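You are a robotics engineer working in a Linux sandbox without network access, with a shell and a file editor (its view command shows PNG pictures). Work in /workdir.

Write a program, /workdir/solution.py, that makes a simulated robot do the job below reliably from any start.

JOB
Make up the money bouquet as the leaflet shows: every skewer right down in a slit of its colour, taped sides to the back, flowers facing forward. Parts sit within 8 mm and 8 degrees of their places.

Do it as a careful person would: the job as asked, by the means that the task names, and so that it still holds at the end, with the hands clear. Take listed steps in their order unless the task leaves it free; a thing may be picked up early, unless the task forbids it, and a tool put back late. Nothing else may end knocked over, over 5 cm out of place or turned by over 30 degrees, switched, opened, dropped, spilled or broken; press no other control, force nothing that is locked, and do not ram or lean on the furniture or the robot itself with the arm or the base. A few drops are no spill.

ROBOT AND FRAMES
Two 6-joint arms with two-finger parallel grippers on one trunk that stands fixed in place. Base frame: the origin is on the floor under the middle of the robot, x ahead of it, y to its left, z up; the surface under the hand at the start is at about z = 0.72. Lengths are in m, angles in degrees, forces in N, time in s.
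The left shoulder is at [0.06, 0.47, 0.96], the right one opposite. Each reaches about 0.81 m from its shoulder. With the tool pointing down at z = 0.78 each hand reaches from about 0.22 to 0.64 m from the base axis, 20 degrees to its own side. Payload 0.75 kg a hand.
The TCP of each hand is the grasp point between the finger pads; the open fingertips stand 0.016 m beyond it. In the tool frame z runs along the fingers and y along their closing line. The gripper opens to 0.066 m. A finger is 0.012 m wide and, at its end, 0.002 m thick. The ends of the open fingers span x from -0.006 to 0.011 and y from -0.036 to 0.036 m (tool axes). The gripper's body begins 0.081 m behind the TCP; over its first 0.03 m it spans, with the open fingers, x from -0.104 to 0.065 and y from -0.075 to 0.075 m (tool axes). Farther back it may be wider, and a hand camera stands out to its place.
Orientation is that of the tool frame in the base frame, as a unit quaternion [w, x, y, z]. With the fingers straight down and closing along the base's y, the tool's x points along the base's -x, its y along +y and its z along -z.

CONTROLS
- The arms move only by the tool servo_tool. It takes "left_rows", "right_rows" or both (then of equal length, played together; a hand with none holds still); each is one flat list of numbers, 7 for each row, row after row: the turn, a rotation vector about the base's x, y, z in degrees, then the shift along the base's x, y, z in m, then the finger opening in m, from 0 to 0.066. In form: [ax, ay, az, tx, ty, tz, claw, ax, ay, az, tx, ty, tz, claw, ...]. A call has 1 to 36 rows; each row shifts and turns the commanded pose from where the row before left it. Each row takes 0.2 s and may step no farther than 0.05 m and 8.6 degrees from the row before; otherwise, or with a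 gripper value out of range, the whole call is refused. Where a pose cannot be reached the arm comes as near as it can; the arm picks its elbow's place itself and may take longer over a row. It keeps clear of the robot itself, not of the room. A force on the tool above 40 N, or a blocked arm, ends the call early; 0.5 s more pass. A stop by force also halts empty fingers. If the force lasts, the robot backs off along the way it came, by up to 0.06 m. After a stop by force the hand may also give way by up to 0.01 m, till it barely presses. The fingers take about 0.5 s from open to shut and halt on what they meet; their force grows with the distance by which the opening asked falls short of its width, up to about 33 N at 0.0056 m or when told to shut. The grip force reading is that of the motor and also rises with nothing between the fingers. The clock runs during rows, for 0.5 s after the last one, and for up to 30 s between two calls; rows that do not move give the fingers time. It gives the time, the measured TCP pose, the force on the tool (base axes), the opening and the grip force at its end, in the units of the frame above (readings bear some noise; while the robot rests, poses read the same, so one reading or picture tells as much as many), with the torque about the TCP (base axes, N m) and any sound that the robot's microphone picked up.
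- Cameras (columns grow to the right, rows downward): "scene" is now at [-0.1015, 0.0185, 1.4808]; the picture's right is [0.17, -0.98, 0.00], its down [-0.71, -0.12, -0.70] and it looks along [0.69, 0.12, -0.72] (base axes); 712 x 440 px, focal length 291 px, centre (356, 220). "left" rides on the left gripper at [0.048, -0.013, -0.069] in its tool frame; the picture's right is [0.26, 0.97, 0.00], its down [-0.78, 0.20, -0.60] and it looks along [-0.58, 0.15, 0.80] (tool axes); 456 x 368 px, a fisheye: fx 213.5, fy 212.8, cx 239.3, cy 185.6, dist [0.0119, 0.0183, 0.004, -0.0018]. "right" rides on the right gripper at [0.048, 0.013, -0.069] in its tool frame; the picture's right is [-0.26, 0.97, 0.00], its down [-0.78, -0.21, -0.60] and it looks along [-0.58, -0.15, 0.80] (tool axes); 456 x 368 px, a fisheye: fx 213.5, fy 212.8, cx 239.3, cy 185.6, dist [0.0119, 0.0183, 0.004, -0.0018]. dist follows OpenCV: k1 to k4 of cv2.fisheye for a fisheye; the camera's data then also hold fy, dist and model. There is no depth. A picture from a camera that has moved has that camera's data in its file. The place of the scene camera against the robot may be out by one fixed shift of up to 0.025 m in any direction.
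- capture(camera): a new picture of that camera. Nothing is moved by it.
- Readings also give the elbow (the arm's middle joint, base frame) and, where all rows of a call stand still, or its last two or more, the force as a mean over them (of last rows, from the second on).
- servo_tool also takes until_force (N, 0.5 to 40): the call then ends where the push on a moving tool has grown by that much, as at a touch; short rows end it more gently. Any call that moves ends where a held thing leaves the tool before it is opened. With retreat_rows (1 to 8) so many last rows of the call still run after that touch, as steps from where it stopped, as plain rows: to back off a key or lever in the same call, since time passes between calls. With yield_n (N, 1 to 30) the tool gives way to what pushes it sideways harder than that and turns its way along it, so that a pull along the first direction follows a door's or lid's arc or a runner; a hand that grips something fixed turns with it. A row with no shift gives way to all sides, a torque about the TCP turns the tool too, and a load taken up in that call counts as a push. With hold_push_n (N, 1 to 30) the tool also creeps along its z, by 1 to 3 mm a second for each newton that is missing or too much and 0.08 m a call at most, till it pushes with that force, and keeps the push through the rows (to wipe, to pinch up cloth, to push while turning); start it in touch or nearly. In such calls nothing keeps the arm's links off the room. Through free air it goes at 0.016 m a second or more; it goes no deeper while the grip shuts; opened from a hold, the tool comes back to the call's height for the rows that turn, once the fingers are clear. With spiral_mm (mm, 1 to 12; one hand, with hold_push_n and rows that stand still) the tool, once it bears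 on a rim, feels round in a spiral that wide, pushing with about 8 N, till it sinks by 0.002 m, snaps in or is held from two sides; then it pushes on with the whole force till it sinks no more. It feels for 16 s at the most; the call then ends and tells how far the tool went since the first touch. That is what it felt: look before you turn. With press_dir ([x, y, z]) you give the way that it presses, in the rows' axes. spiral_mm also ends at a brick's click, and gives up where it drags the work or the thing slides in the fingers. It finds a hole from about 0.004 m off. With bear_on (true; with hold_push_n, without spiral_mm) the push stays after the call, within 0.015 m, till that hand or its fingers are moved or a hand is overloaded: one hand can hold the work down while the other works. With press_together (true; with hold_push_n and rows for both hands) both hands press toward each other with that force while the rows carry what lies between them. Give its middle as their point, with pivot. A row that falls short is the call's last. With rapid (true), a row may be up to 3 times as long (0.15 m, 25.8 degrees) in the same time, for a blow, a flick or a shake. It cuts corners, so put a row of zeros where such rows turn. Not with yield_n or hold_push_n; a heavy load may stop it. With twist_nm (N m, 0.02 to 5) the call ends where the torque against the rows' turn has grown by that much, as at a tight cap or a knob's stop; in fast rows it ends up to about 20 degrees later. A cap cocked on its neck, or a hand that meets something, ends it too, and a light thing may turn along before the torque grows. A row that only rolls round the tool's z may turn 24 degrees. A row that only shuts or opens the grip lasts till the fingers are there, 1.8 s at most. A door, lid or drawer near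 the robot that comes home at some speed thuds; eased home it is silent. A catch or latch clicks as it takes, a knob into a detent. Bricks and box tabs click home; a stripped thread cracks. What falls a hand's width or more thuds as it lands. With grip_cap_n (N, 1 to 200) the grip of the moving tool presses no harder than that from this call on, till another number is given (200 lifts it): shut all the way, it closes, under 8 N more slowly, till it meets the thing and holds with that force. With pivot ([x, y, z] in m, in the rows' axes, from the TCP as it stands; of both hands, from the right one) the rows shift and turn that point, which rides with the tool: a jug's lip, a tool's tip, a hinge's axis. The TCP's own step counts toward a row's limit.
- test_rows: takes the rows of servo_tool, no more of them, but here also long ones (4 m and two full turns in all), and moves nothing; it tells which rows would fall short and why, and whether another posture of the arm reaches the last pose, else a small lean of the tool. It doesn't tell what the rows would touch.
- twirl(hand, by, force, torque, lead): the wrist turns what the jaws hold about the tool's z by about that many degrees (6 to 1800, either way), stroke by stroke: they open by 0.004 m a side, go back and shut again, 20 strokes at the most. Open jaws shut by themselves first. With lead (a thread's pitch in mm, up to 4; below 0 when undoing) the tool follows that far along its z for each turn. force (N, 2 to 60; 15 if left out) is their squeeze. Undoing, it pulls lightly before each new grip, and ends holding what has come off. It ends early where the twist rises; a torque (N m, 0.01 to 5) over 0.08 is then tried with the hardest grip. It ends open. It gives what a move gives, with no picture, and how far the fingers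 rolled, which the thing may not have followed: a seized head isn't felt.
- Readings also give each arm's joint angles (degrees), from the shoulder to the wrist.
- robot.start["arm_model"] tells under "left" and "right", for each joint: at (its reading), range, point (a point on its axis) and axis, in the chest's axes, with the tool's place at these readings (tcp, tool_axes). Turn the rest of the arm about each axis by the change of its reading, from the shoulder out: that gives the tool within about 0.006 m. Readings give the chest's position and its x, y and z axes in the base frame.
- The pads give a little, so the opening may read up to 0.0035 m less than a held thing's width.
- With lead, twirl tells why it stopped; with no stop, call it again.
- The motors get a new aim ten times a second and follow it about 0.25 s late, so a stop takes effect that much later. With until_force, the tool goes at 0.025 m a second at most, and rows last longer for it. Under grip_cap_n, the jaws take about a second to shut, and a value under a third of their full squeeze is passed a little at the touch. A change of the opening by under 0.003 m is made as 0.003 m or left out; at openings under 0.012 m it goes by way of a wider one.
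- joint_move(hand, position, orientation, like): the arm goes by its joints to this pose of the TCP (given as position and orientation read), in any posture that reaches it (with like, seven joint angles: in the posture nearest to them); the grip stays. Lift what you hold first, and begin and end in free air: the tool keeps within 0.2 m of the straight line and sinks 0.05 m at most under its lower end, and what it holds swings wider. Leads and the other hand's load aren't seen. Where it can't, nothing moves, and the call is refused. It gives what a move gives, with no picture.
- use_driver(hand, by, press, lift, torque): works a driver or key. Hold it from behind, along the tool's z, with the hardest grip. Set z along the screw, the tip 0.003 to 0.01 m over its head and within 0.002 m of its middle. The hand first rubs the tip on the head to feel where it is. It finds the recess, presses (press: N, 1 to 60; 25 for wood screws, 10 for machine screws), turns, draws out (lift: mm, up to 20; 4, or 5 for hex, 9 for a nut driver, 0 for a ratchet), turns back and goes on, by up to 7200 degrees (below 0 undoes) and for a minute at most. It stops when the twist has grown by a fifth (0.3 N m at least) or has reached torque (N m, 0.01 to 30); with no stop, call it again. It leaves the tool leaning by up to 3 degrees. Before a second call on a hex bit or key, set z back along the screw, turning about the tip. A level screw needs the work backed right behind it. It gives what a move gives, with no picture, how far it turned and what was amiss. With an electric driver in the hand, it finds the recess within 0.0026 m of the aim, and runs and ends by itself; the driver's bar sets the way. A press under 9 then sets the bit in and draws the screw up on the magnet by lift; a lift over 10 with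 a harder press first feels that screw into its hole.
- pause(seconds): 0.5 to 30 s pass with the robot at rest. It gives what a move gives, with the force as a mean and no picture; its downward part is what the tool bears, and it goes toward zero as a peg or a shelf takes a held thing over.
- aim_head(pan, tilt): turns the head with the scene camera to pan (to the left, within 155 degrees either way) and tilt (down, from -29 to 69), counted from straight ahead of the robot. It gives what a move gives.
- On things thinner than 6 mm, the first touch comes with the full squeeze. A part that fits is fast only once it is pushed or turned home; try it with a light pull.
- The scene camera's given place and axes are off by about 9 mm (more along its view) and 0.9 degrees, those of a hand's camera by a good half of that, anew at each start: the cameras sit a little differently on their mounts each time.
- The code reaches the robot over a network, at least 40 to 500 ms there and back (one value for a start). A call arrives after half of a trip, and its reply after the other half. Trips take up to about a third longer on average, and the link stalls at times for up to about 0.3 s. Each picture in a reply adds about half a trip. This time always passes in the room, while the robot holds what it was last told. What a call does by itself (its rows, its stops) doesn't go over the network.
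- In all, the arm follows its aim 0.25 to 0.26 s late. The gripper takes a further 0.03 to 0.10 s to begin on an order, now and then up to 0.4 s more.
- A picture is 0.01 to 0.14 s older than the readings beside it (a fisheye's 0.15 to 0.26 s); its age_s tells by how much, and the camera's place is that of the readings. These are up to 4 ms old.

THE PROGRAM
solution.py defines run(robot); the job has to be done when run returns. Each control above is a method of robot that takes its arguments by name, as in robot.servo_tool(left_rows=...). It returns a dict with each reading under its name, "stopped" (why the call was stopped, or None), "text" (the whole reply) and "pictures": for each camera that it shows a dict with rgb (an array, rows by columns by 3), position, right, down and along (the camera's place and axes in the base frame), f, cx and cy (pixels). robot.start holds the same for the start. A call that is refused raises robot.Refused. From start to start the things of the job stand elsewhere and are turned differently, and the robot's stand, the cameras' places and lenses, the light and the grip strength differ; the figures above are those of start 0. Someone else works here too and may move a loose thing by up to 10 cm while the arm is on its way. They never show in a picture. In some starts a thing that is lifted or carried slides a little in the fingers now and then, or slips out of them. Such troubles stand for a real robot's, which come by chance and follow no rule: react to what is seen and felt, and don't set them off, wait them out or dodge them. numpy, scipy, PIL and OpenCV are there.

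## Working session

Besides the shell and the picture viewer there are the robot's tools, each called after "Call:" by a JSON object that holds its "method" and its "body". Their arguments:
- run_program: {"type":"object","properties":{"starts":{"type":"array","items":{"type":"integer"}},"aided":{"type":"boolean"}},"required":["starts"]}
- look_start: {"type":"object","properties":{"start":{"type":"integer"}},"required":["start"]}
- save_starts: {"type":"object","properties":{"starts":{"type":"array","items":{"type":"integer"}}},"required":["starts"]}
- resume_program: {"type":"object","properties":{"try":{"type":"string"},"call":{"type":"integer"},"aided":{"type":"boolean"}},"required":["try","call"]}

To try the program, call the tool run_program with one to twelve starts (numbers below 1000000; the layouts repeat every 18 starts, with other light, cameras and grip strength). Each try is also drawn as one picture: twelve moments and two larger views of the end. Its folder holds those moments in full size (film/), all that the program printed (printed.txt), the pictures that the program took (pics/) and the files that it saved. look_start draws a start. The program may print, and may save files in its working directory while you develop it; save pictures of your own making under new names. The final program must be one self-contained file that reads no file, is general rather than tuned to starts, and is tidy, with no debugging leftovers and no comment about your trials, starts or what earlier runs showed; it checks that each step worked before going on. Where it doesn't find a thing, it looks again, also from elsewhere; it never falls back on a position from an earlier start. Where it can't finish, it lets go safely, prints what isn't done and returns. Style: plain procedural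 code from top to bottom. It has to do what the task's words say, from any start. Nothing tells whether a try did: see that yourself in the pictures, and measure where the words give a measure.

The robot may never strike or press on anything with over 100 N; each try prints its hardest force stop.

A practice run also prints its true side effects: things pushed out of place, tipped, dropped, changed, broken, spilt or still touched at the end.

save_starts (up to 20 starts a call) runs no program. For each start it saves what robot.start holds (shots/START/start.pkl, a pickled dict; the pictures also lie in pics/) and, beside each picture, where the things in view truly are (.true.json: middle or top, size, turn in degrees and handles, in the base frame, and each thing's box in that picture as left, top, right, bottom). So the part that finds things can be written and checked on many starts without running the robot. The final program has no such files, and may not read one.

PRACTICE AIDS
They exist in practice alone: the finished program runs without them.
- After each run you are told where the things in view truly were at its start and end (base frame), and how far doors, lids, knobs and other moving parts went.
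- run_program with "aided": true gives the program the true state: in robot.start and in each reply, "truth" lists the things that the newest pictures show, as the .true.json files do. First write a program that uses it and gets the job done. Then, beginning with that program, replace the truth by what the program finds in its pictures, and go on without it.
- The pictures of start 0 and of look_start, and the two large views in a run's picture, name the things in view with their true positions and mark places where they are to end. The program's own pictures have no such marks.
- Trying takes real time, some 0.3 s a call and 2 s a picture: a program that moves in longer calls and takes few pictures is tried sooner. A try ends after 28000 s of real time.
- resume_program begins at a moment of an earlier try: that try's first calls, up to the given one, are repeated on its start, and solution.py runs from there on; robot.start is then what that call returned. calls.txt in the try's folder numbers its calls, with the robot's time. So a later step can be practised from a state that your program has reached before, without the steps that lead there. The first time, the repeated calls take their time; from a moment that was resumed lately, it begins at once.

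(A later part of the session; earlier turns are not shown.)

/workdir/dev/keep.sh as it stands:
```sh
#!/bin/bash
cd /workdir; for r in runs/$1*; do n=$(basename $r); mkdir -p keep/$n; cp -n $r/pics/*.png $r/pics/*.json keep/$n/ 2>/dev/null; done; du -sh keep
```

```bash
cd /workdir; bash dev/keep.sh 038; for r in runs/038*; do echo "== $r $(grep -c '^  add' $r/log.txt)"; grep -h "^DROP\|^LANDED\|Traceback\|time limit" $r/log.txt | sed 's/\[ */[/g; s/  */ /g; s/\.[0-9]*//g' | paste - - ; done
```

```text
526M	keep
== runs/038_start52 12
DROP note front(s72,p40,u) tip [37 1 5] top [92 2 245]	DROP note face(s226,a135,f) tip [-116 43 19] top [-200 188 200]
LANDED note [-7 59 30] 75 -12	LANDED note [-178 120 -75] 90 27
DROP crackers face(s134,a75,f) tip [-56 -23 84] top [-179 -74 185]	LANDED crackers [-157 9 -75] 86 -113
DROP owl face(s125,a105,u) tip [-26 -15 6 ] top [-71 -48 139]	LANDED owl [-46 -38 52] 31 -83
DROP greeting face(s112,a60,f) tip [-67 -146 92] top [-77 -123 222]	LANDED greeting [-130 -106 -75] 90 -156
== runs/038_start53 12
DROP note front(s64,p25,u) tip [36 0 7] top [89 -0 247]	DROP note edge(s22,p-140,u) tip [-193 173 173] top [-21 18 89]
LANDED note [55 0 88] 13 -90	LANDED note [54 85 57] 63 -37
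DROP crackers face(s134,a30,f) tip [-65 -518 21] top [-23 -460 172]	LANDED crackers [-55 -720 -795] 86 32
== runs/038_start54 12
DROP note face(s151,a150,u) tip [-4 237 95] top [-4 234 341]	LANDED note [-274 302 -795] 90 -88
DROP crackers face(s134,a45,u) tip [11 -339 95] top [37 -271 245]	LANDED crackers [51 -318 -36] 90 -17
== runs/038_start55 12
DROP note front(s64,p25,u) tip [-85 138 -0] top [-161 242 209 ]	DROP note front(s54,p25,u) tip [-161 41 -20] top [-94 130 199]
LANDED note [-192 204 -75] 90 24	LANDED note [-77 133 -54] 84 -39
DROP wafers face(s156,a60,u) tip [22 -106 121] top [-0 -221 270]	LANDED wafers [10 -80 36] 75 158
DROP crackers face(s134,a30,f) tip [-36 -35 164] top [-143 -131 249]	LANDED crackers [-140 -77 -71] 91 -56
DROP greeting front(s57,p35,u) tip [-139 -36 31] top [-115 -11 158]	LANDED greeting [-127 -34 -66] 80 47
== runs/038_start56 12
DROP note front(s49,p35,u) tip [13 51 23] top [48 182 228]	LANDED note [40 454 -53] 90 14
DROP sweet face(s152,a30,f) tip [-2 -155 95] top [-97 -275 199 ]	LANDED sweet [91 -264 -36] 90 81
DROP greeting front(s57,p35,u) tip [-144 -67 45] top [-129 -95 173]	LANDED greeting [-167 -91 -75] 90 -77
== runs/038_start57 12
DROP note face(s226,a75,u) tip [-175 193 22] top [-146 184 266]	DROP note face(s226,a105,f) tip [-112 -12 168] top [-223 186 260]
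DROP note face(s226,a150,u) tip [90 291 7 ] top [79 288 252]	LANDED note [-136 160 -71] 87 66
LANDED note [-113 139 -55] 80 172	LANDED note [-39 333 -52] 96 -110
DROP sweet face(s152,a60,u) tip [23 -221 99] top [17 -223 284]	LANDED sweet [-0 -233 -35] 90 118
== runs/038_start58 12
DROP note face(s189,a-0,u) tip [-187 -66 37] top [-110 35 247]	LANDED note [-99 40 -50] 97 -27
DROP sweet face(s152,a60,u) tip [-36 -119 90] top [3 -200 251]	LANDED sweet [-42 -64 19] 97 110
DROP greeting front(s57,p35,u) tip [-138 99 70] top [-91 62 188]	LANDED greeting [-69 144 -68] 89 -55
== runs/038_start59 12
DROP note face(s226,a75,f) tip [4 21 90] top [-176 34 257]	DROP note face(s151,a-0,u) tip [-126 141 -8 ] top [-118 181 234]
LANDED note [-156 14 -38] 117 72	LANDED note [-11 285 -34] 110 23
DROP crackers face(s134,a45,u) tip [-128 -182 40] top [-50 -130 178]	LANDED crackers [-197 -208 -68] 89 -41
DROP sweet front(s70,p15,u) tip [-8 -46 23] top [-5 -111 196]	LANDED sweet [23 -107 45] 62 -134
== runs/038_start60 12
DROP note face(s226,a75,u) tip [2 5 68] top [-171 64 232]	DROP note front(s54,p25,u) tip [-16 -11 46] top [27 -29 288]
LANDED note [-158 41 -46] 111 68	LANDED note [-15 -92 36] 73 -173
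DROP wafers edge(s18,p-40,u) tip [-109 65 189] top [42 -28 250]	LANDED wafers [-60 29 23] 102 -113
LANDED owl [-35 -27 36] 23 -86	LANDED greeting [-205 -378 289] 9 146
```

```bash
cd /workdir; ls; wc -l src/*.py; ls bak keep | head -60; mkdir -p bak/038 && cp -r src bak/038/
```

```text
__pycache__
bak
dev
keep
pics
runs
shots
solution.py
src
start0
truths.txt
   212 src/a_head.py
   201 src/b_move.py
   161 src/c_plate.py
   280 src/d_room.py
   260 src/e_route.py
   153 src/f_look.py
   302 src/g_stick.py
   285 src/h_find.py
   286 src/i_handle.py
   120 src/j_job.py
  2260 total
bak:
026
031
035
036

keep:
037_start31
037_start34
037_start42
037_start43
037_start44
037_start45
037_start46
037_start47
037_start48
037_start49
037_start50
037_start51
038_start52
038_start53
038_start54
038_start55
038_start56
038_start57
038_start58
038_start59
038_start60
```

```bash
cd /workdir; cat src/a_head.py src/b_move.py
```

```text
"""Make up the money bouquet: every skewer goes, face forward, into the slit of its colour."""
from itertools import product

import cv2
import numpy as np
from scipy import ndimage
from scipy.optimize import least_squares, linear_sum_assignment
from scipy.sparse.csgraph import dijkstra
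from scipy.spatial import cKDTree
from scipy.spatial.distance import cdist
from scipy.spatial.transform import Rotation

HANDS = ('left', 'right')
SIDE = {'left': 1.0, 'right': -1.0}
OTHER = {'left': 'right', 'right': 'left'}
UP = np.array([0.0, 0.0, 1.0])
RANDOM = np.random.default_rng(1)

# Everything that is learnt while the program runs.
W = {}


class Trouble(Exception):
    """A step did not work out."""


# ---------------------------------------------------------------- geometry

def turn(axis, angle):
    """Rotation(s) by angle (radians) about x, y or z (axis 0, 1, 2)."""
    angle = np.asarray(angle, float)
    i, j = (axis + 1) % 3, (axis + 2) % 3
    R = np.zeros(angle.shape + (3, 3))
    R[..., axis, axis] = 1
    R[..., i, i] = R[..., j, j] = np.cos(angle)
    R[..., j, i] = np.sin(angle)
    R[..., i, j] = -R[..., j, i]
    return R


def spin(axis, degrees):
    return turn(axis, np.radians(degrees))


def frame(R=np.eye(3), p=(0, 0, 0)):
    T = np.eye(4)
    T[:3, :3], T[:3, 3] = R, p
    return T


def inverse(T):
    return frame(T[:3, :3].T, -T[:3, :3].T @ T[:3, 3])


def apply(T, points):
    return np.asarray(points, float) @ T[:3, :3].T + T[:3, 3]


def shifted(T, step):
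    return frame(T[:3, :3], T[:3, 3] + step)


def nudge(x):
    """The frame of a small motion: rotation vector, then shift."""
    return frame(cv2.Rodrigues(np.array(x[:3], float))[0], x[3:6])


def rotvec(R):
    return Rotation.from_matrix(R).as_rotvec()


def gap(A, B):
    """The small motion, in A's axes, that takes frame A to frame B."""
    D = inverse(A) @ B
    return np.r_[rotvec(D[:3, :3]), D[:3, 3]]


def unit(v):
    v = np.asarray(v, float)
    return v / (np.linalg.norm(v, axis=-1, keepdims=True) + 1e-12)


def norm(v):
    return np.linalg.norm(v, axis=-1)


# ---------------------------------------------------------------- arms

UPPER_ARM, FOREARM, HAND_LENGTH = np.array([0.06, 0, 0.3]), 0.3, 0.1996
JOINT_LOW = np.radians([-170, -98, 20, -168, -100, -168])
JOINT_HIGH = np.radians([170, 68, 170, 168, 120, 168])
LEAST_BEND = np.radians(12)
LEVEL = np.array([[0, 0, 1.0], [0, 1, 0], [-1, 0, 0]])


def shoulder(hand):
    return np.array([0.06, 0.47 * SIDE[hand], 0.96])


def links(hand, q):
    """Tool rotation, TCP, wrist, elbow and the crook of the upper arm, for one or many postures."""
    q, s = np.asarray(q), SIDE[hand]
    upper = turn(2, -s * q[..., 0]) @ turn(1, q[..., 1])
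    fore = upper @ turn(1, q[..., 2] - np.pi / 2)
    palm = fore @ turn(0, -s * q[..., 3]) @ turn(1, q[..., 4]) @ turn(0, -s * q[..., 5])
    elbow = shoulder(hand) + upper @ UPPER_ARM
    wrist = elbow + FOREARM * fore[..., 0]
    return palm @ LEVEL, wrist + HAND_LENGTH * palm[..., 0], wrist, elbow, elbow - UPPER_ARM[0] * upper[..., 0]


def forward(hand, q):
    return frame(*links(hand, q)[:2])


def solve(hand, T, bend):
    """The posture with the wrist bent this way (1 or -1) that gives a tool pose; None beyond the arm's length."""
    s, upper = SIDE[hand], norm(UPPER_ARM)
    palm = T[:3, :3] @ LEVEL.T
    w = T[:3, 3] - HAND_LENGTH * palm[:, 0] - shoulder(hand)
    d = norm(w)
    if not 0.05 < d < upper + FOREARM - 1e-4:
        return None
    heading, rise = np.arctan2(w[1], w[0]), np.arctan2(w[2], np.hypot(w[0], w[1]))
    a = np.arccos((upper ** 2 + d * d - FOREARM ** 2) / (2 * upper * d))
    b = np.arccos((FOREARM ** 2 + d * d - upper ** 2) / (2 * FOREARM * d))
    q2 = np.pi / 2 - rise - a - np.arctan2(UPPER_ARM[0], UPPER_ARM[2])
    M = (turn(2, heading) @ turn(1, b - rise)).T @ palm
    return np.array([-s * heading, q2, b - rise + np.pi / 2 - q2, -s * np.arctan2(bend * M[1, 0], -bend * M[2, 0]),
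                     bend * np.arccos(np.clip(M[0, 0], -1, 1)), -s * np.arctan2(bend * M[0, 1], bend * M[0, 2])])


def in_range(hand, q, slack=0):
    """Whether postures lie well within the joints' ranges, with the wrist not straight."""
    motor = q - W['offset'][hand]
    return np.all((motor > JOINT_LOW - slack) & (motor < JOINT_HIGH + slack), -1) & (abs(motor[..., 4]) > LEAST_BEND - slack)


def posture(hand, T, bend, slack=0):
    """The posture for a tool pose, or None if the arm cannot take it."""
    q = solve(hand, T, bend)
    return q if q is not None and in_range(hand, q, slack) and (q[4] - W['offset'][hand][4]) * bend > 0 else None


def aimed(heading, pitch, roll=0.0):
    """Tool rotation: fingers towards heading, pitched down; at roll 0 the camera is under them."""
    return spin(2, heading) @ spin(1, pitch) @ spin(0, roll) @ LEVEL


def read_pose(reply, hand):
    w, x, y, z = reply[hand + '_orientation']
    return frame(Rotation.from_quat([x, y, z, w]).as_matrix(), reply[hand + '_position'])


def read_joints(reply, hand):
    """The motors' angles, refined with the more finely given TCP position."""
    q = np.radians(np.delete(reply[hand + '_joint angles'], 2))
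    tcp = links(hand, np.vstack([q, q + 1e-5 * np.eye(6)]))[1]
    J = (tcp[1:] - tcp[0]).T / 1e-5
    return q + J.T @ np.linalg.solve(J @ J.T + 0.05 * np.eye(3), reply[hand + '_position'] - tcp[0])


# ---------------------------------------------------------------- cameras

def given_camera(pic):
    u, _, v = np.linalg.svd(np.array([pic['right'], pic['down'], pic['along']]).T)
    return frame(u @ v, pic['position'])


def lens_factor(pic, angle):
    k, a2 = pic['dist'], angle * angle
    return 1 + a2 * (k[0] + a2 * (k[1] + a2 * (k[2] + a2 * k[3])))


def project(pic, points, camera=None):
    """Pixels of points, seen from the picture's camera or from the given camera pose."""
    camera = pic['camera'] if camera is None else camera
    P = (np.asarray(points, float) - camera[:3, 3]) @ camera[:3, :3]
    if pic.get('dist') is None:
        scale = 1 / np.maximum(P[..., 2], 1e-3)
    else:
        r = np.hypot(P[..., 0], P[..., 1]) + 1e-12
        angle = np.arctan2(r, P[..., 2])
        scale = angle * lens_factor(pic, np.minimum(angle, 1.6)) / r
    return np.stack([pic['cx'] + pic['f'] * scale * P[..., 0],
                     pic['cy'] + pic.get('fy', pic['f']) * scale * P[..., 1]], -1)


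def rays(pic, pixels):
    """Unit directions, in the base frame, through pixels."""
    pixels = np.asarray(pixels, float)
    x, y = (pixels[..., 0] - pic['cx']) / pic['f'], (pixels[..., 1] - pic['cy']) / pic.get('fy', pic['f'])
    r = np.hypot(x, y) + 1e-12
    angle = np.arctan(r)
    if pic.get('dist') is not None:
        for _ in range(8):
            angle = r / lens_factor(pic, angle)
    return np.stack([np.sin(angle) * x / r, np.sin(angle) * y / r, np.cos(angle)], -1) @ pic['camera'][:3, :3].T


def on_level(pic, pixels, height):
    """Where the rays through pixels meet a level plane."""
    d, origin = rays(pic, pixels), pic['camera'][:3, 3]
    return origin + d * ((height - origin[2]) / np.minimum(d[..., 2], -1e-3))[..., None]


def sample(image, pixels):
    """The image's values at pixels (any shape, ending in 2)."""
    flat = np.asarray(pixels, np.float32).reshape(-1, 2)
    count = len(flat)
    flat = np.resize(flat, (count // 1024 + 1, 1024, 2))
    values = cv2.remap(image, flat, None, cv2.INTER_LINEAR, borderMode=cv2.BORDER_CONSTANT)
    return values.reshape((-1,) + image.shape[2:])[:count].reshape(np.shape(pixels)[:-1] + image.shape[2:])


# ---------------------------------------------------------------- moving

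JOINT_STIFFNESS = np.array([80, 80, 80, 50, 40, 40])


def take_reply(reply):
    W['reply'] = reply
    for hand in HANDS:
        W['motors'][hand] = read_joints(reply, hand)


def joints(hand):
    """The arm's true posture."""
    return W['motors'][hand] + W['offset'][hand]


def tool(hand):
    return forward(hand, joints(hand))


def drag(hand, q):
    """By how much the arm's weight bends the joints from their commands, and by how much friction holds them back."""
    _, _, wrist, elbow, _ = links(hand, q)
    outward = turn(2, -SIDE[hand] * q[0])[:, 0]
    sag = np.array([0, (2.2 * wrist + 0.5 * elbow - 2.7 * shoulder(hand)) @ outward, 2.1 * (wrist - elbow) @ outward, 0, 0, 0])
    return np.radians(sag), np.radians([0.15, max(0.3, 0.75 * sag[1]), 0.5, 0.22, 0.25, 0.2])


def command_for(hand, q, way):
    """The command that brings the arm to rest at posture q when its joints come from the given ways."""
    sag, friction = drag(hand, q)
    return q - W['offset'][hand] + friction * way - sag + W['trim'][hand]


def play(hand, commands, claw=None, rest=1, **options):
    """Run through joint commands as rows; False if the robot stopped or fell short."""
    claw = W['claw'][hand] if claw is None else claw
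    poses = [forward(hand, q) for q in [W['command'][hand]] + list(commands)]
    rows = [[*np.degrees(rotvec(B[:3, :3] @ A[:3, :3].T)), *(B[:3, 3] - A[:3, 3]), claw] for A, B in zip(poses, poses[1:])]
    rows += [[0, 0, 0, 0, 0, 0, claw]] * rest
    W['claw'][hand] = claw
    for first in range(0, len(rows), 36):
        flat = [float(value) for row in rows[first:first + 36] for value in row]
        reply = W['robot'].servo_tool(**{hand + '_rows': flat}, **options)
        take_reply(reply)
        if reply['stopped'] or any('out of reach' in key for key in reply):
            W['command'][hand] = W['motors'][hand]
            by_joints(hand, joints(hand))
            if 'left the tool' in (reply['stopped'] or '') and held(hand):
                lose(held(hand))
            return False
    if len(commands):
        W['command'][hand] = commands[-1]
    return True


def by_joints(hand, q):
    """Go by the joints to a nearby posture. Unlike rows, this passes a straight wrist and sets the command afresh."""
    W['trim'][hand], W['way'][hand] = np.zeros(6), np.zeros(6)
    command = command_for(hand, q, 0)
    T = forward(hand, command)
    try:
        take_reply(W['robot'].joint_move(hand=hand, position=T[:3, 3].tolist(),
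                                         orientation=np.roll(Rotation.from_matrix(T[:3, :3]).as_quat(), 1).tolist(),
                                         like=np.degrees(np.insert(command, 2, 0)).tolist()))
    except W['robot'].Refused:
        return False
    W['command'][hand] = W['motors'][hand] if W['reply']['stopped'] else command
    return not W['reply']['stopped']


def divide(hand, path, step):
    """Postures along a path, so close together that the tool goes no farther than step from one to the next."""
    out = [path[0]]
    for a, b in zip(path, path[1:]):
        R, tcp = links(hand, np.linspace(a, b, 9))[:2]
        angle = norm(rotvec(R[1:] @ R[:-1].transpose(0, 2, 1))).max() * 8
        count = int(max(norm(np.diff(tcp, axis=0)).max() * 8 / step, angle / (step * 3), abs(b - a).max() / (step * 4))) + 1
        out += list(np.linspace(a, b, count + 1)[1:])
    return out


def lead_for(hand, q, force):
    """By how much the soft joints' commands must lead for the TCP to exert this force."""
    tcp = links(hand, np.vstack([q, q + 1e-5 * np.eye(6)]))[1]
    return (tcp[1:] - tcp[0]) @ force / 1e-5 / JOINT_STIFFNESS


def follow(hand, path, step=0.03, learn=0.7, force=np.zeros(3), **options):
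    """Move from the present posture through the postures of path, allowing for friction and sag."""
    before = joints(hand)
    path, way, commands = divide(hand, [before] + list(path), step), W['way'][hand], []
    for a, b in zip(path, path[1:]):
        way = np.where(abs(b - a) > 2e-4, np.sign(b - a), way)
        commands.append(command_for(hand, b, way) + lead_for(hand, b, force))
    if not play(hand, divide(hand, [W['command'][hand]] + commands, 0.042)[1:], **options):
        return False
    W['way'][hand] = way
    W['trim'][hand] = np.clip(W['trim'][hand] + learn * (path[-1] - joints(hand)), -0.035, 0.035)
    return True


def straight(hand, q, T):
    """Postures that take the tool from posture q in a straight line to T; None if some are out of reach."""
    start = forward(hand, q)
    d = gap(start, T)
    count = int(max(norm(d[3:]) / 0.01, norm(d[:3]) / 0.06)) + 1
    path = [posture(hand, start @ nudge(d * (k + 1) / count), np.sign(q[4]), 0.07) for k in range(count)]
    if any(p is None for p in path) or abs(np.diff([q] + path, axis=0)).max() > 0.6:
        return None
    return path


def glide(hand, T, step=0.012, **options):
    path = straight(hand, joints(hand), T)
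    if path is None:
        raise Trouble('out of reach')
    return follow(hand, path, step, **options)


def creep(hand, step, point=(0, 0, 0), twist=(0, 0, 0)):
    """Shift the command by a small step and turn it about a point of the tool, both in the base's axes."""
    old, way = W['command'][hand], W['way'][hand]
    C = forward(hand, old)
    R = nudge([*twist, 0, 0, 0])[:3, :3] @ C[:3, :3]
    new = solve(hand, frame(R, apply(C, point) + step - R @ point), np.sign(old[4]))
    if new is None or abs(new - old).max() > 0.5:
        raise Trouble('out of reach')
    if abs(new[1] - old[1]) > 0.0008:
        # The shoulder follows a change of direction only once the command has crossed its friction.
        back = np.sign(new[1] - old[1]) - way[1]
        new[1] += 0.85 * back * drag(hand, new)[1][1]
        way[1] += back
    if not play(hand, divide(hand, [old, new], 0.005)[1:], rest=0):
        raise Trouble('the hand met something')


def home_in(hand, T, heading, distances, point=(0, 0, 0), within=0.001):
    """Bring a point of the tool to its place in pose T by way of stops at these distances before it; gives the miss.

    The joints' friction stays the same as long as they keep going one way, so each step can correct the last.
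    """
    for stop in (*distances, 0, 0, 0, 0):
        miss = apply(T, point) - stop * heading - apply(tool(hand), point)
        along = miss @ heading
        if not stop and norm(miss - along * heading) < within and along < 1.5 * within:
            break
        creep(hand, 0.8 * (miss - along * heading) + 0.9 * max(along, 0.3 * along) * heading, point,
              rotvec(T[:3, :3] @ tool(hand)[:3, :3].T) * (0.7 if stop > 0.003 else 0))
    note_trim(hand)
    return apply(tool(hand), point) - apply(T, point)


def note_trim(hand):
    """Take the command as the right one for where the arm now stands free."""
    error = W['command'][hand] - command_for(hand, joints(hand), W['way'][hand])
    W['trim'][hand] = np.clip(W['trim'][hand] + error, -0.02, 0.02)


def grip(hand, opening, **options):
    """Set the fingers; gives the opening that they come to."""
    play(hand, [], opening, rest=3, **options)
    return W['reply'][hand + '_opening']


def unhidden(pic, tools, claws):
    """A mask of a picture that leaves out the fingers of both hands."""
    mask = np.ones(pic['image'].shape[:2], np.float32)
    for hand in HANDS:
        balls = hand_balls(hand, claws[hand])[:42]
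        centres = apply(tools[hand], balls[:, :3])
        for centre, radius in zip(project(pic, centres), pic['f'] * balls[:, 3] / norm(centres - pic['camera'][:3, 3])):
            cv2.circle(mask, (int(centre[0]), int(centre[1])), int(radius * 1.15), 0, -1)
    return mask


def picture(name):
    """A new picture, with its camera's best known pose."""
    pic = dict(W['robot'].capture(camera=name)['pictures'][name])
    pic['image'], pic['name'] = np.asarray(pic['rgb'], np.float32), name
    if name in HANDS:
        pic['motors'] = W['motors'][name]
        pic['camera'] = tool(name) @ camera_in_tool(name)
        pic['open'] = unhidden(pic, {hand: tool(hand) for hand in HANDS}, {hand: W['reply'][hand + '_opening'] for hand in HANDS})
    else:
        pic['camera'], pic['open'] = given_camera(pic), np.ones(pic['image'].shape[:2], np.float32)
    return pic


def wake(robot):
    """Set up what is known from the first readings."""
    W.update(robot=robot, views=[], parts=[], racks=[], unexplored=[], last_seen={}, shadows={}, motors={})
    W.update(whites={hand: [] for hand in HANDS}, bound_for={hand: [] for hand in HANDS})
    take_reply(robot.start)
    W['claw'] = {hand: 0.066 for hand in HANDS}
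    for key in ('offset', 'mount_error', 'trim', 'way'):
        W[key] = {hand: np.zeros(6) for hand in HANDS}
    W['command'] = {hand: command_for(hand, joints(hand), 0) for hand in HANDS}
    W['mount'] = {hand: inverse(tool(hand)) @ given_camera(robot.start['pictures'][hand]) for hand in HANDS}
```

```bash
cd /workdir; cat src/c_plate.py src/d_room.py
```

```text
# ---------------------------------------------------------------- the marked plate

# The plate's frame has its origin in the yellow slit, x to the back and y to the left.
# Each slit, in the leaflet's order: colour, x and y in mm, lean to the back and lean to the left in degrees.
SLITS = [('pink', 35.4, 0, 13, 0), ('pink', 27.8, 21.1, 12, 15.5), ('pink', 27.8, -21.1, 12, -15.5),
         ('pink', 20.2, 42.1, 11.3, 30), ('pink', 20.2, -42.1, 11.3, -30),
         ('yellow', 0, 0, 0, 0), ('green', -1.15, 36, 0, 22.7), ('purple', -1.15, -36, 0, -21.5),
         ('black', -24.4, -15.95, -17.5, -12.7), ('blue', -24.3, 11.9, -16, 7),
         ('red', -22.4, 38.85, -16, 36.5), ('orange', -22.4, -38.85, -16, -36.5)]
PAINT = {'pink': (224, 106, 160), 'green': (59, 134, 71), 'yellow': (222, 199, 48), 'purple': (139, 79, 185),
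         'red': (212, 54, 52), 'blue': (77, 139, 215), 'black': (59, 56, 59), 'orange': (236, 147, 57),
         'white': (220, 220, 220), 'wrap': (140, 180, 195)}
MARK_HALF = np.array([0.0055, 0.0085])
PLATE_HEIGHT = 0.80


def mark_edges():
    """Points on the straight edges of the marks, with outward normals and the colour step across them."""
    points, normals, steps = [], [], []
    for colour, x, y, back, left in SLITS:
        side = np.sign(left) if abs(left) > 8 else 0
        spots = [(sx * MARK_HALF[0], v, sx, 0) for sx in (-1, 1) for v in np.linspace(-0.0055, 0.0055, 5)
                 if side * v < 1e-4 and not (sx < 0 and colour == 'blue' and v > 0.001)]
        spots += [(u, sy * MARK_HALF[1], 0, sy) for sy in (-1, 1) for u in (-0.0025, 0, 0.0025) if side * sy <= 0]
        for u, v, nx, ny in spots:
            points.append((x / 1000 + u, y / 1000 + v, 0))
            normals.append((nx, ny, 0))
            steps.append(np.log((np.array(PAINT[colour]) + 15) / 235))
    return np.array(points), np.array(normals, float), np.array(steps)


EDGE_POINTS, EDGE_NORMALS, EDGE_STEPS = mark_edges()


def level_grid(half_x, half_y, cell):
    """Points of a level plane, laid out as a map with the back at the top."""
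    x, y = np.meshgrid(np.arange(half_x, -half_x - 1e-9, -cell), np.arange(half_y, -half_y - 1e-9, -cell), indexing='ij')
    return np.stack([x, y, 0 * x], -1)


def plate_drawing(cell):
    G = level_grid(0.046, 0.062, cell)
    image = np.empty(G.shape, np.float32)
    image[:] = PAINT['wrap']
    image[((G[..., 0] - 0.004) / 0.042) ** 4 + (G[..., 1] / 0.056) ** 4 < 1] = PAINT['white']
    for colour, x, y, _, left in SLITS:
        d = G[..., :2] - (x / 1000, y / 1000)
        image[np.all(abs(d) < MARK_HALF, -1)] = PAINT[colour]
        image[np.all(abs(d - (0, left * 1.3e-4)) < (0.003, 0.005 + abs(left) * 6e-5), -1)] = 55
    return image


def colour_contrast(image):
    return np.dstack([image[..., 0] - image[..., 1], image[..., 1] - image[..., 2], 0.5 * image.mean(2)])


def match_plate(pic, plate, reach, cell=0.001, scales=(0.84, 0.92, 1, 1.09, 1.18), yaws=range(-12, 13, 4)):
    """Search the picture for the plate within reach of a guess; gives the match's quality and the plate's frame."""
    drawing = colour_contrast(cv2.GaussianBlur(plate_drawing(cell), (0, 0), 1.2))
    G, eye, best = level_grid(0.046 + reach, 0.062 + reach, cell), pic['camera'][:3, 3], (-1, plate)
    for scale, yaw in product(scales, yaws):
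        guess = frame(plate[:3, :3] @ spin(2, yaw), eye + (plate[:3, 3] - eye) * scale)
        view = colour_contrast(sample(pic['image'], project(pic, apply(guess, G))))
        _, quality, _, (col, row) = cv2.minMaxLoc(cv2.matchTemplate(view, drawing, cv2.TM_CCOEFF_NORMED))
        if quality > best[0]:
            best = quality, guess @ frame(p=(reach - row * cell, reach - col * cell, 0))
    return best


def find_edges(pic, camera, reach):
    """Look across each mark edge, up to reach pixels; gives edge pixels, their normals and which were found."""
    at = project(pic, EDGE_POINTS, camera)
    along = unit(project(pic, EDGE_POINTS + 0.001 * np.cross(UP, EDGE_NORMALS), camera) - at)
    across = along[:, ::-1] * (1, -1)
    across *= np.sign(((project(pic, EDGE_POINTS + 0.001 * EDGE_NORMALS, camera) - at) * across).sum(1))[:, None]
    s = np.arange(-reach - 2, reach + 2.1, 0.5)
    profile = sample(pic['image'], at[:, None] + s[:, None] * across[:, None])
    step = np.log((profile[:, :-8] + 15) / (profile[:, 8:] + 15))
    score = (step * unit(EDGE_STEPS)[:, None]).sum(2)
    alike = score / (norm(step) + 1e-6)
    outside = profile[:, 8:] / (profile[:, 8:].mean(2, keepdims=True) + 1)
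    white = np.median(outside[:, -1], 0)
    score = np.where((alike > 0.93) & (norm(outside - white) < 0.2), score / norm(EDGE_STEPS)[:, None], 0)
    best, index = (score * (1 - 0.3 * (s[4:-4] / reach) ** 2)).argmax(1), np.arange(len(at))
    window = best[:, None] + np.arange(9)
    rise = np.maximum(np.diff((profile[index[:, None], window] * -EDGE_STEPS[:, None]).sum(2), axis=1), 0) ** 2
    offset = (rise * (s[window[:, 1:]] - 0.25)).sum(1) / (rise.sum(1) + 1e-9)
    return at + offset[:, None] * across, across, (score[index, best] > 0.4) & (score[index, best] < 1.8)


def fit_plate(pic, camera, doubt, reaches):
    """Refine the camera's pose in the plate's frame on the marks' edges.

    doubt is the guess's spread in radians and metres. Gives the pose, what the picture alone tells
    about it (an information matrix) and the number of edges that agree.
    """
    prior, x, bloom = np.diag(np.repeat(1 / np.array(doubt) ** 2, 3)), np.zeros(6), 0
    for reach in reaches:
        pixels, across, found = find_edges(pic, camera @ nudge(x), reach)
        for _ in range(4):
            miss = [((project(pic, EDGE_POINTS, camera @ nudge(x + d)) - pixels) * across).sum(1)
                    for d in np.vstack([np.zeros(6), 1e-5 * np.eye(6)])]
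            J, miss = (np.array(miss[1:]) - miss[0]).T / 1e-5, miss[0]
            spread = 0.15 * reach + 0.05
            weight = found / (1 + ((miss - bloom) / spread) ** 2) / spread ** 2
            # In glare all the marks look smaller by the same amount.
            share = weight / (weight.sum() + 8)
            bloom = share @ miss
            J, miss = J - share @ J, miss - bloom
            information = J.T @ (J * weight[:, None])
            x -= np.linalg.solve(information + prior, J.T @ (miss * weight) + prior @ x)
    return camera @ nudge(x), information, int((found & (abs(miss) < 0.5)).sum())


def tool_pose(hand, motors):
    return forward(hand, motors + W['offset'][hand])


def camera_in_tool(hand):
    return W['mount'][hand] @ nudge(W['mount_error'][hand])


def note_view(hand, motors, camera, information):
    """Keep a measured camera pose (in the plate's frame) for the calibration."""
    spread = np.linalg.inv(information + 1e-3 * np.eye(6)) * 2 + np.diag(np.repeat([0.004, 0.0003], 3) ** 2)
    W['views'].append((hand, motors, camera, np.linalg.cholesky(np.linalg.inv(spread)).T))


def calibrate():
    """Fit each arm's joint offsets and camera mount, and the plate's place, to all views of the plate."""
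    def unpack(x):
        for i, hand in enumerate(HANDS):
            W['offset'][hand], W['mount_error'][hand] = x[12 * i:12 * i + 6], x[12 * i + 6:12 * i + 12]
        W['plate'] = frame(turn(2, x[27]), x[24:27])

    def misfit(x):
        unpack(x)
        parts = [(x - expected) / spread]
        for hand, (motors, seen, weights) in views.items():
            R, tcp = links(hand, motors + W['offset'][hand])[:2]
            tools = np.tile(np.eye(4), (len(R), 1, 1))
            tools[:, :3, :3], tools[:, :3, 3] = R, tcp
            D = seen @ inverse(W['plate']) @ tools @ camera_in_tool(hand)
            parts.append(np.einsum('nij,nj->ni', weights, np.c_[rotvec(D[:, :3, :3]), D[:, :3, 3]]).ravel())
        return np.concatenate(parts)

    views = {}
    for hand in HANDS:
        own = [(motors, inverse(camera), weights) for h, motors, camera, weights in W['views'] if h == hand]
        if own:
            views[hand] = [np.array(column) for column in zip(*own)]
    plate = W['plate']
    start = np.r_[np.concatenate([np.r_[W['offset'][h], W['mount_error'][h]] for h in HANDS]),
                  plate[:3, 3], np.arctan2(plate[1, 0], plate[0, 0])]
    expected = np.r_[np.zeros(24), plate[:2, 3], PLATE_HEIGHT, start[27]]
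    spread = np.r_[np.tile(np.repeat([0.04, 0.006, 0.0035], [6, 3, 3]), 2), 0.05, 0.05, 0.01, 0.1]
    fit = least_squares(misfit, start, x_scale=0.01, loss='soft_l1', f_scale=2, max_nfev=15)
    unpack(fit.x)
    return fit


# ---------------------------------------------------------------- what stands in the way

# A part's frame has its origin at the skewer's point, z up the skewer and x towards the taped side.
# Each kind: its slit's colour, then length, start of the body, the body's width and its thickness.
KINDS = {'note': ('pink', 0.246, 0.094, 0.065, 0.004), 'wafers': ('yellow', 0.189, 0.09, 0.05, 0.015),
         'crackers': ('green', 0.167, 0.09, 0.05, 0.015), 'sweet': ('purple', 0.185, 0.09, 0.036, 0.015),
         'owl': ('black', 0.145, 0.06, 0.031, 0.004), 'greeting': ('blue', 0.132, 0.074, 0.058, 0.004),
         'red daisy': ('red', 0.12, 0.08, 0.04, 0.016), 'orange daisy': ('orange', 0.12, 0.08, 0.04, 0.016)}
PACKETS = ('wafers', 'crackers', 'sweet')
STICK_HALF = np.array([0.0012, 0.003])
SLIT_DEPTH, RACK_DEPTH = 0.033, 0.029
TABLE_DROP, RACK_DROP = 0.078, 0.044
WRAP_RIM = np.array([(160, 0, 204), (152, 41, 194), (143, 83, 179), (138, 138, 174), (129, 168, 168), (105, 182, 137),
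                     (81, 196, 107), (66, 208, 92), (50, 192, 79), (22, 167, 56), (0, 161, 50), (-19, 147, 46),
                     (-34, 125, 37), (-47, 82, 20), (-57, 50, 16), (-59, 0, 12)]) / 1000


def wrap_points():
    """The wrap's paper, which runs from the plate's edge out to its rim."""
    rim = np.array([np.interp(np.linspace(0, 15, 91), range(16), column) for column in WRAP_RIM.T]).T
    way = unit(rim * (1, 0.75, 0))
    edge = way / (((way[:, :1] / 0.042) ** 4 + (way[:, 1:2] / 0.057) ** 4) ** 0.25) + (0.004, 0, 0)
    half = np.concatenate([np.linspace(a, b, int(norm(b - a) / 0.005) + 2) for a, b in zip(edge, rim)])
    return np.vstack([half, half * (1, -1, 1)])


WRAP = cKDTree(wrap_points())


def box(T, low, high):
    return T @ frame(p=np.add(low, high) / 2), np.subtract(high, low) / 2


def part_boxes(kind, T):
    _, length, body, width, thickness = KINDS[kind]
    return [box(T, (*-STICK_HALF, 0), (*STICK_HALF, body)),
            box(T, (STICK_HALF[0] - thickness, -width / 2, body), (STICK_HALF[0], width / 2, length))]


def part_balls(kind, T):
    """Balls (x, y, z, radius) that fill a part."""
    _, length, body, width, thickness = KINDS[kind]
    r = thickness / 2 + 0.002
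    balls = [(0, 0, z, 0.003) for z in np.arange(0.003, body, 0.014)]
    balls += [(STICK_HALF[0] - thickness / 2, y, z, r) for y in np.linspace(r - width / 2, width / 2 - r, int(width / 0.02) + 2)
              for z in np.linspace(body + r, length - r, int((length - body) / 0.02) + 2)]
    return np.c_[apply(T, np.array(balls)[:, :3]), np.array(balls)[:, 3]]


def hand_balls(hand, claw):
    """Balls that fill the gripper, in the tool's frame."""
    balls = []
    for z, low, high, r in ((15, -3, 10, 2.2), (8, -5.5, 11.5, 3.4), (0, -8, 13, 4.8), (-10, -12.5, 16, 7),
                            (-21, -17, 19, 9), (-33, -23, 23, 12), (-49, -29, 32, 16), (-68, -24, 24, 16)):
        balls += [(x, side * (claw * 500 + r), z, r) for side in (-1, 1)
                  for x in np.linspace(low + r, high - r, 3 if z > -30 else 2)]
    balls += [(x, y, -88, 15) for x in (-9, 9) for y in np.linspace(-63, 63, 6)]
    balls += [(54, -13 * SIDE[hand], -80, 16), (34, -13 * SIDE[hand], -86, 11), (-55, 0, -122, 15), (0, 0, -122, 37),
              (0, 0, -158, 37)] + [(x, y, -117, 20) for x in (-84, -103) for y in (-6, 6)]
    return np.array(balls) / 1000


def arm_balls(hand, q, claw, load=None):
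    """Centres and radii of the balls that fill an arm, and what it holds, at each of some postures."""
    R, tcp, wrist, elbow, crook = links(hand, np.atleast_2d(q))
    balls = hand_balls(hand, claw) if load is None else np.vstack([hand_balls(hand, claw), load])
    arm = [wrist + (elbow - wrist) * t for t in np.linspace(0, 1, 7)]
    arm += [crook + (shoulder(hand) - crook) * t for t in (0, 0.2, 0.4)]
    centres = np.concatenate([np.stack(arm, 1), balls[:, :3] @ R.transpose(0, 2, 1) + tcp[:, None]], 1)
    return centres, np.r_[0.045, np.full(5, 0.042), np.full(4, 0.05), balls[:, 3]]


def add_part(kind, pose, sunk):
    W['parts'].append({'kind': kind, 'pose': pose, 'sunk': sunk, 'hand': None, 'slit': None, 'tried': []})
    W['shadows'].pop(kind, None)


def forget(part):
    """Give up a part's place. Where it stood stays an obstacle till it is found again."""
    W['last_seen'][part['kind']] = apply(pose_of(part), (0, 0, 0.09))
    if part['sunk']:
        W['shadows'][part['kind']] = part_boxes(part['kind'], part['pose'])
    W['parts'] = [other for other in W['parts'] if other is not part]


def lose(part):
    """Note that a part has left the fingers: it stays in the slit or rack that it stood in, or else it has fallen."""
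    hand = part['hand']
    if not part['sunk']:
        forget(part)
    part['hand'] = None
    let_go(hand, part['grasp']['claw'], 0.03 * bool(part['sunk']))
    raise Trouble('it has slipped out of the fingers')


def held(hand):
    return next((part for part in W['parts'] if part['hand'] == hand), None)


def pose_of(part):
    return tool(part['hand']) @ part['hold'] if part['hand'] else part['pose']


def load_of(hand):
    part = held(hand)
    return part and part_balls(part['kind'], part['hold'])


def furniture():
    """Boxes for the robot's deck and posts, the table, the foot in its cradle, and all that is behind and beside."""
    plate, base = W['plate'], np.eye(4)
    boxes = [box(base, (-1, -1, 0), (0.17, 1, 0.83)), box(base, (-0.3, -0.15, 0), (0.03, 0.15, 1.7)),
             box(plate, (-1, -2, -1), (1, 2, -TABLE_DROP)), box(plate, (-0.04, -0.06, -0.1), (0.048, 0.06, 0)),
             box(plate, (-0.07, -0.094, -0.1), (0.07, 0.094, -0.02)), box(plate, (0.245, -0.26, -0.1), (1, 2, 0.42))]
    boxes += [box(frame(p=shoulder(hand)), (-0.06, -0.06, -0.2), (0.06, 0.06, 0)) for hand in HANDS]
    return boxes + W['racks'] + W['unexplored']


def surroundings(hand=None, without=None, extra=()):
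    """The obstacles: the furniture, the parts but for one and, for a hand, the other arm with what it holds.

    Unless a part is left out, the other arm also keeps the place where it is about to go.
    """
    boxes = sum(W['shadows'].values(), furniture()) + list(extra)
    for part in W['parts']:
        if part is not without and (not part['hand'] or hand and part['hand'] != hand):
            boxes += part_boxes(part['kind'], pose_of(part))
    if not hand:
        return obstacles(boxes, None, True)
    other = OTHER[hand]
    postures = [joints(other)] + W['bound_for'][other] * (without is None)
    centres, radii = arm_balls(other, postures, W['reply'][other + '_opening'])
    return obstacles(boxes, (centres.reshape(-1, 3), np.tile(radii, len(postures))), True)


def obstacles(boxes, arm=None, wrap=False):
    frames = np.array([inverse(T)[:3] for T, _ in boxes]).transpose(1, 0, 2).reshape(-1, 4)
    return np.float32(frames.T), np.float32([half for _, half in boxes]).T.ravel(), arm, wrap


def distance(points, scene):
    """How far points are from the nearest obstacle (at least as far as 0.1 m is told as 0.1 m)."""
    frames, halves, arm, wrap = scene
    flat = np.float32(points).reshape(-1, 3)
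    outside = np.maximum(abs(flat @ frames[:3] + frames[3]) - halves, 0) ** 2
    d = np.minimum(np.sqrt(outside.reshape(len(flat), 3, -1).sum(1).min(1)), 0.1)
    if wrap:
        d = np.minimum(d, WRAP.query(apply(inverse(W['plate']), flat), distance_upper_bound=0.075)[0])
    if arm is not None:
        d = np.minimum(d, (cdist(flat, arm[0]) - arm[1]).min(1))
    return d.reshape(np.shape(points)[:-1])


def clearance(hand, q, scene, claw, load=None):
    centres, radii = arm_balls(hand, q, claw, load)
    return (distance(centres, scene) - radii).min(1)


def hand_clearance(hand, poses, scene, claw):
    balls = hand_balls(hand, claw)
    return (distance(np.array([apply(T, balls[:, :3]) for T in poses]), scene) - balls[:, 3]).min()


# ---------------------------------------------------------------- finding a way

JOINT_REACH = np.array([0.55, 0.55, 0.45, 0.18, 0.25, 0.12])


def overhang(hand, q, load):
    """How far a load strays, at each of some postures, from low over the table, where it could be found if it fell."""
    if load is None:
        return np.zeros(len(q))
    R, tcp = links(hand, q)[:2]
    x, _, z = apply(inverse(W['plate']), tcp + R @ load[:, :3].mean(0)).T
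    return np.maximum.reduce([-0.16 - x, x - 0.12, z - 0.22, 0 * x])


def find_path(hand, goal, margin, slope):
    """Postures that lead to the goal, gaining a margin from all obstacles at this slope; None if no way is found."""
    start, scene, claw, load = joints(hand), surroundings(hand), W['reply'][hand + '_opening'], load_of(hand)
    at_ends = clearance(hand, [start, goal], scene, claw, load)
    leeway = overhang(hand, [start, goal], load).max() + 0.01 / slope - 0.01

    def free(q):
        room = np.minimum(*[c + slope * np.maximum(norm((q - end) * JOINT_REACH) - 0.01, 0) - 0.002
                            for c, end in zip(at_ends, (start, goal))])
        return (clearance(hand, q, scene, claw, load) > np.minimum(room, margin)) & (overhang(hand, q, load) < leeway)

    def passable(a, b):
        q = np.linspace(a, b, int(norm((b - a) * JOINT_REACH) / 0.012) + 3)
        return free(q[2::5]).all() and free(q).all()

    nodes = [start, goal]
    for q in (start, goal):
        T = forward(hand, q)
        for step in (0.06 * UP, 0.15 * UP, -0.06 * T[:3, 2], (-0.06, 0, 0.03), (-0.1, 0, 0.12), 0.1 * (UP - T[:3, 2])):
            nodes.append(posture(hand, shifted(T, step), np.sign(q[4])))
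    nodes, known = [q for q in nodes if q is not None], {}
    for spread in (0.12, 0.25, 0.4, 0.6):
        extra = start + (goal - start) * RANDOM.random((120, 1)) + RANDOM.normal(size=(120, 6)) * spread * (1, 1, 1, 1.5, 1.5, 1.5)
        extra = extra[in_range(hand, extra) & (links(hand, extra)[1][:, 0] > 0.15)]
        nodes += list(extra[free(extra)][:45]) if len(extra) else []
        Q = np.array(nodes)
        cost = norm((Q[:, None] - Q) * JOINT_REACH) + 0.03
        for (i, j), good in known.items():
            cost[i, j] = cost[j, i] = cost[i, j] * good
        for _ in range(120):
            before = dijkstra(cost, indices=1, return_predecessors=True)[1]
            if before[0] < 0:
                break
            way = [0]
            while way[-1] != 1:
                way.append(before[way[-1]])
            for i, j in zip(way, way[1:]):
                if (i, j) not in known:
                    known[i, j] = passable(Q[i], Q[j])
                if not known[i, j]:
                    cost[i, j] = cost[j, i] = 0
                    break
            else:
                return list(Q[way])
    return None


def run_path(hand, path):
    """Follow a path by rows, but go by the joints where the wrist is nearly straight."""
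    stops = []
    for a, b in zip(path, path[1:]):
        bend_a, bend_b = a[4] - W['offset'][hand][4], b[4] - W['offset'][hand][4]
        if bend_a * bend_b < 0 or abs(bend_a) < 0.7 * LEAST_BEND:
            enter, leave = (np.array([-1, 1]) * np.sign(bend_b) * LEAST_BEND - bend_a) / (bend_b - bend_a)
            if not follow(hand, stops + [a + (b - a) * max(enter, 0)], learn=0):
                return False
            for share in np.linspace(max(enter, 0), leave, int(abs(b - a).max() * (leave - max(enter, 0)) / 0.8) + 2)[1:]:
                if not by_joints(hand, a + (b - a) * share):
                    return False
            stops = []
        stops += [b, b]
    return follow(hand, stops[:-1])


def edge_clear(hand):
    """Edge away, in small steps, from whatever is close to the arm or its load."""
    path, scene, claw, load = [joints(hand)], surroundings(hand), W['reply'][hand + '_opening'], load_of(hand)
    while len(path) < 16 and clearance(hand, path[-1], scene, claw, load)[0] < 0.02:
        options = path[-1] + np.vstack([np.zeros(6), unit(RANDOM.normal(size=(150, 6))) * 0.008 / JOINT_REACH])
        centres, radii = arm_balls(hand, options, claw, load)
        crowding = np.exp((radii - distance(centres, scene)) / 0.006).sum(1)
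        path.append(options[(crowding + 1000 * ~in_range(hand, options, 0.07)).argmin()])
    if path[1:]:
        follow(hand, path[1:], 0.012, learn=0)


def step_aside(hand):
    """Go to some nearby posture with more room, from which another way may be found."""
    edge_clear(hand)
    start, scene, claw, load = joints(hand), surroundings(hand), W['reply'][hand + '_opening'], load_of(hand)
    options = start + RANDOM.normal(size=(300, 6)) * (0.2, 0.2, 0.2, 0.6, 0.4, 0.6)
    options = options[in_range(hand, options) & (options[:, 4] * start[4] > 0) & (links(hand, options)[1][:, 0] > 0.22)]
    for q in options[np.argsort(-np.minimum(clearance(hand, options, scene, claw, load), 0.06))][:4] if len(options) else ():
        path = find_path(hand, q, 0.02, 0.15)
        if path:
            run_path(hand, path)
            return


def travel(hand, goal):
    """Take the arm to a posture round the obstacles."""
    margins = ((0.032, 0.35), (0.025, 0.2), (0.018, 0.2), (0.015, 0.15), (0.012, 0.1))[0 if held(hand) else 1:]
    for attempt in range(3):
        for margin, slope in margins[attempt:]:
            path = find_path(hand, goal, margin, slope)
            if path:
                if run_path(hand, path) and abs(joints(hand) - goal).max() < 0.1:
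                    return
                break
        step_aside(hand)
    raise Trouble('no free way for the %s arm' % hand)
```

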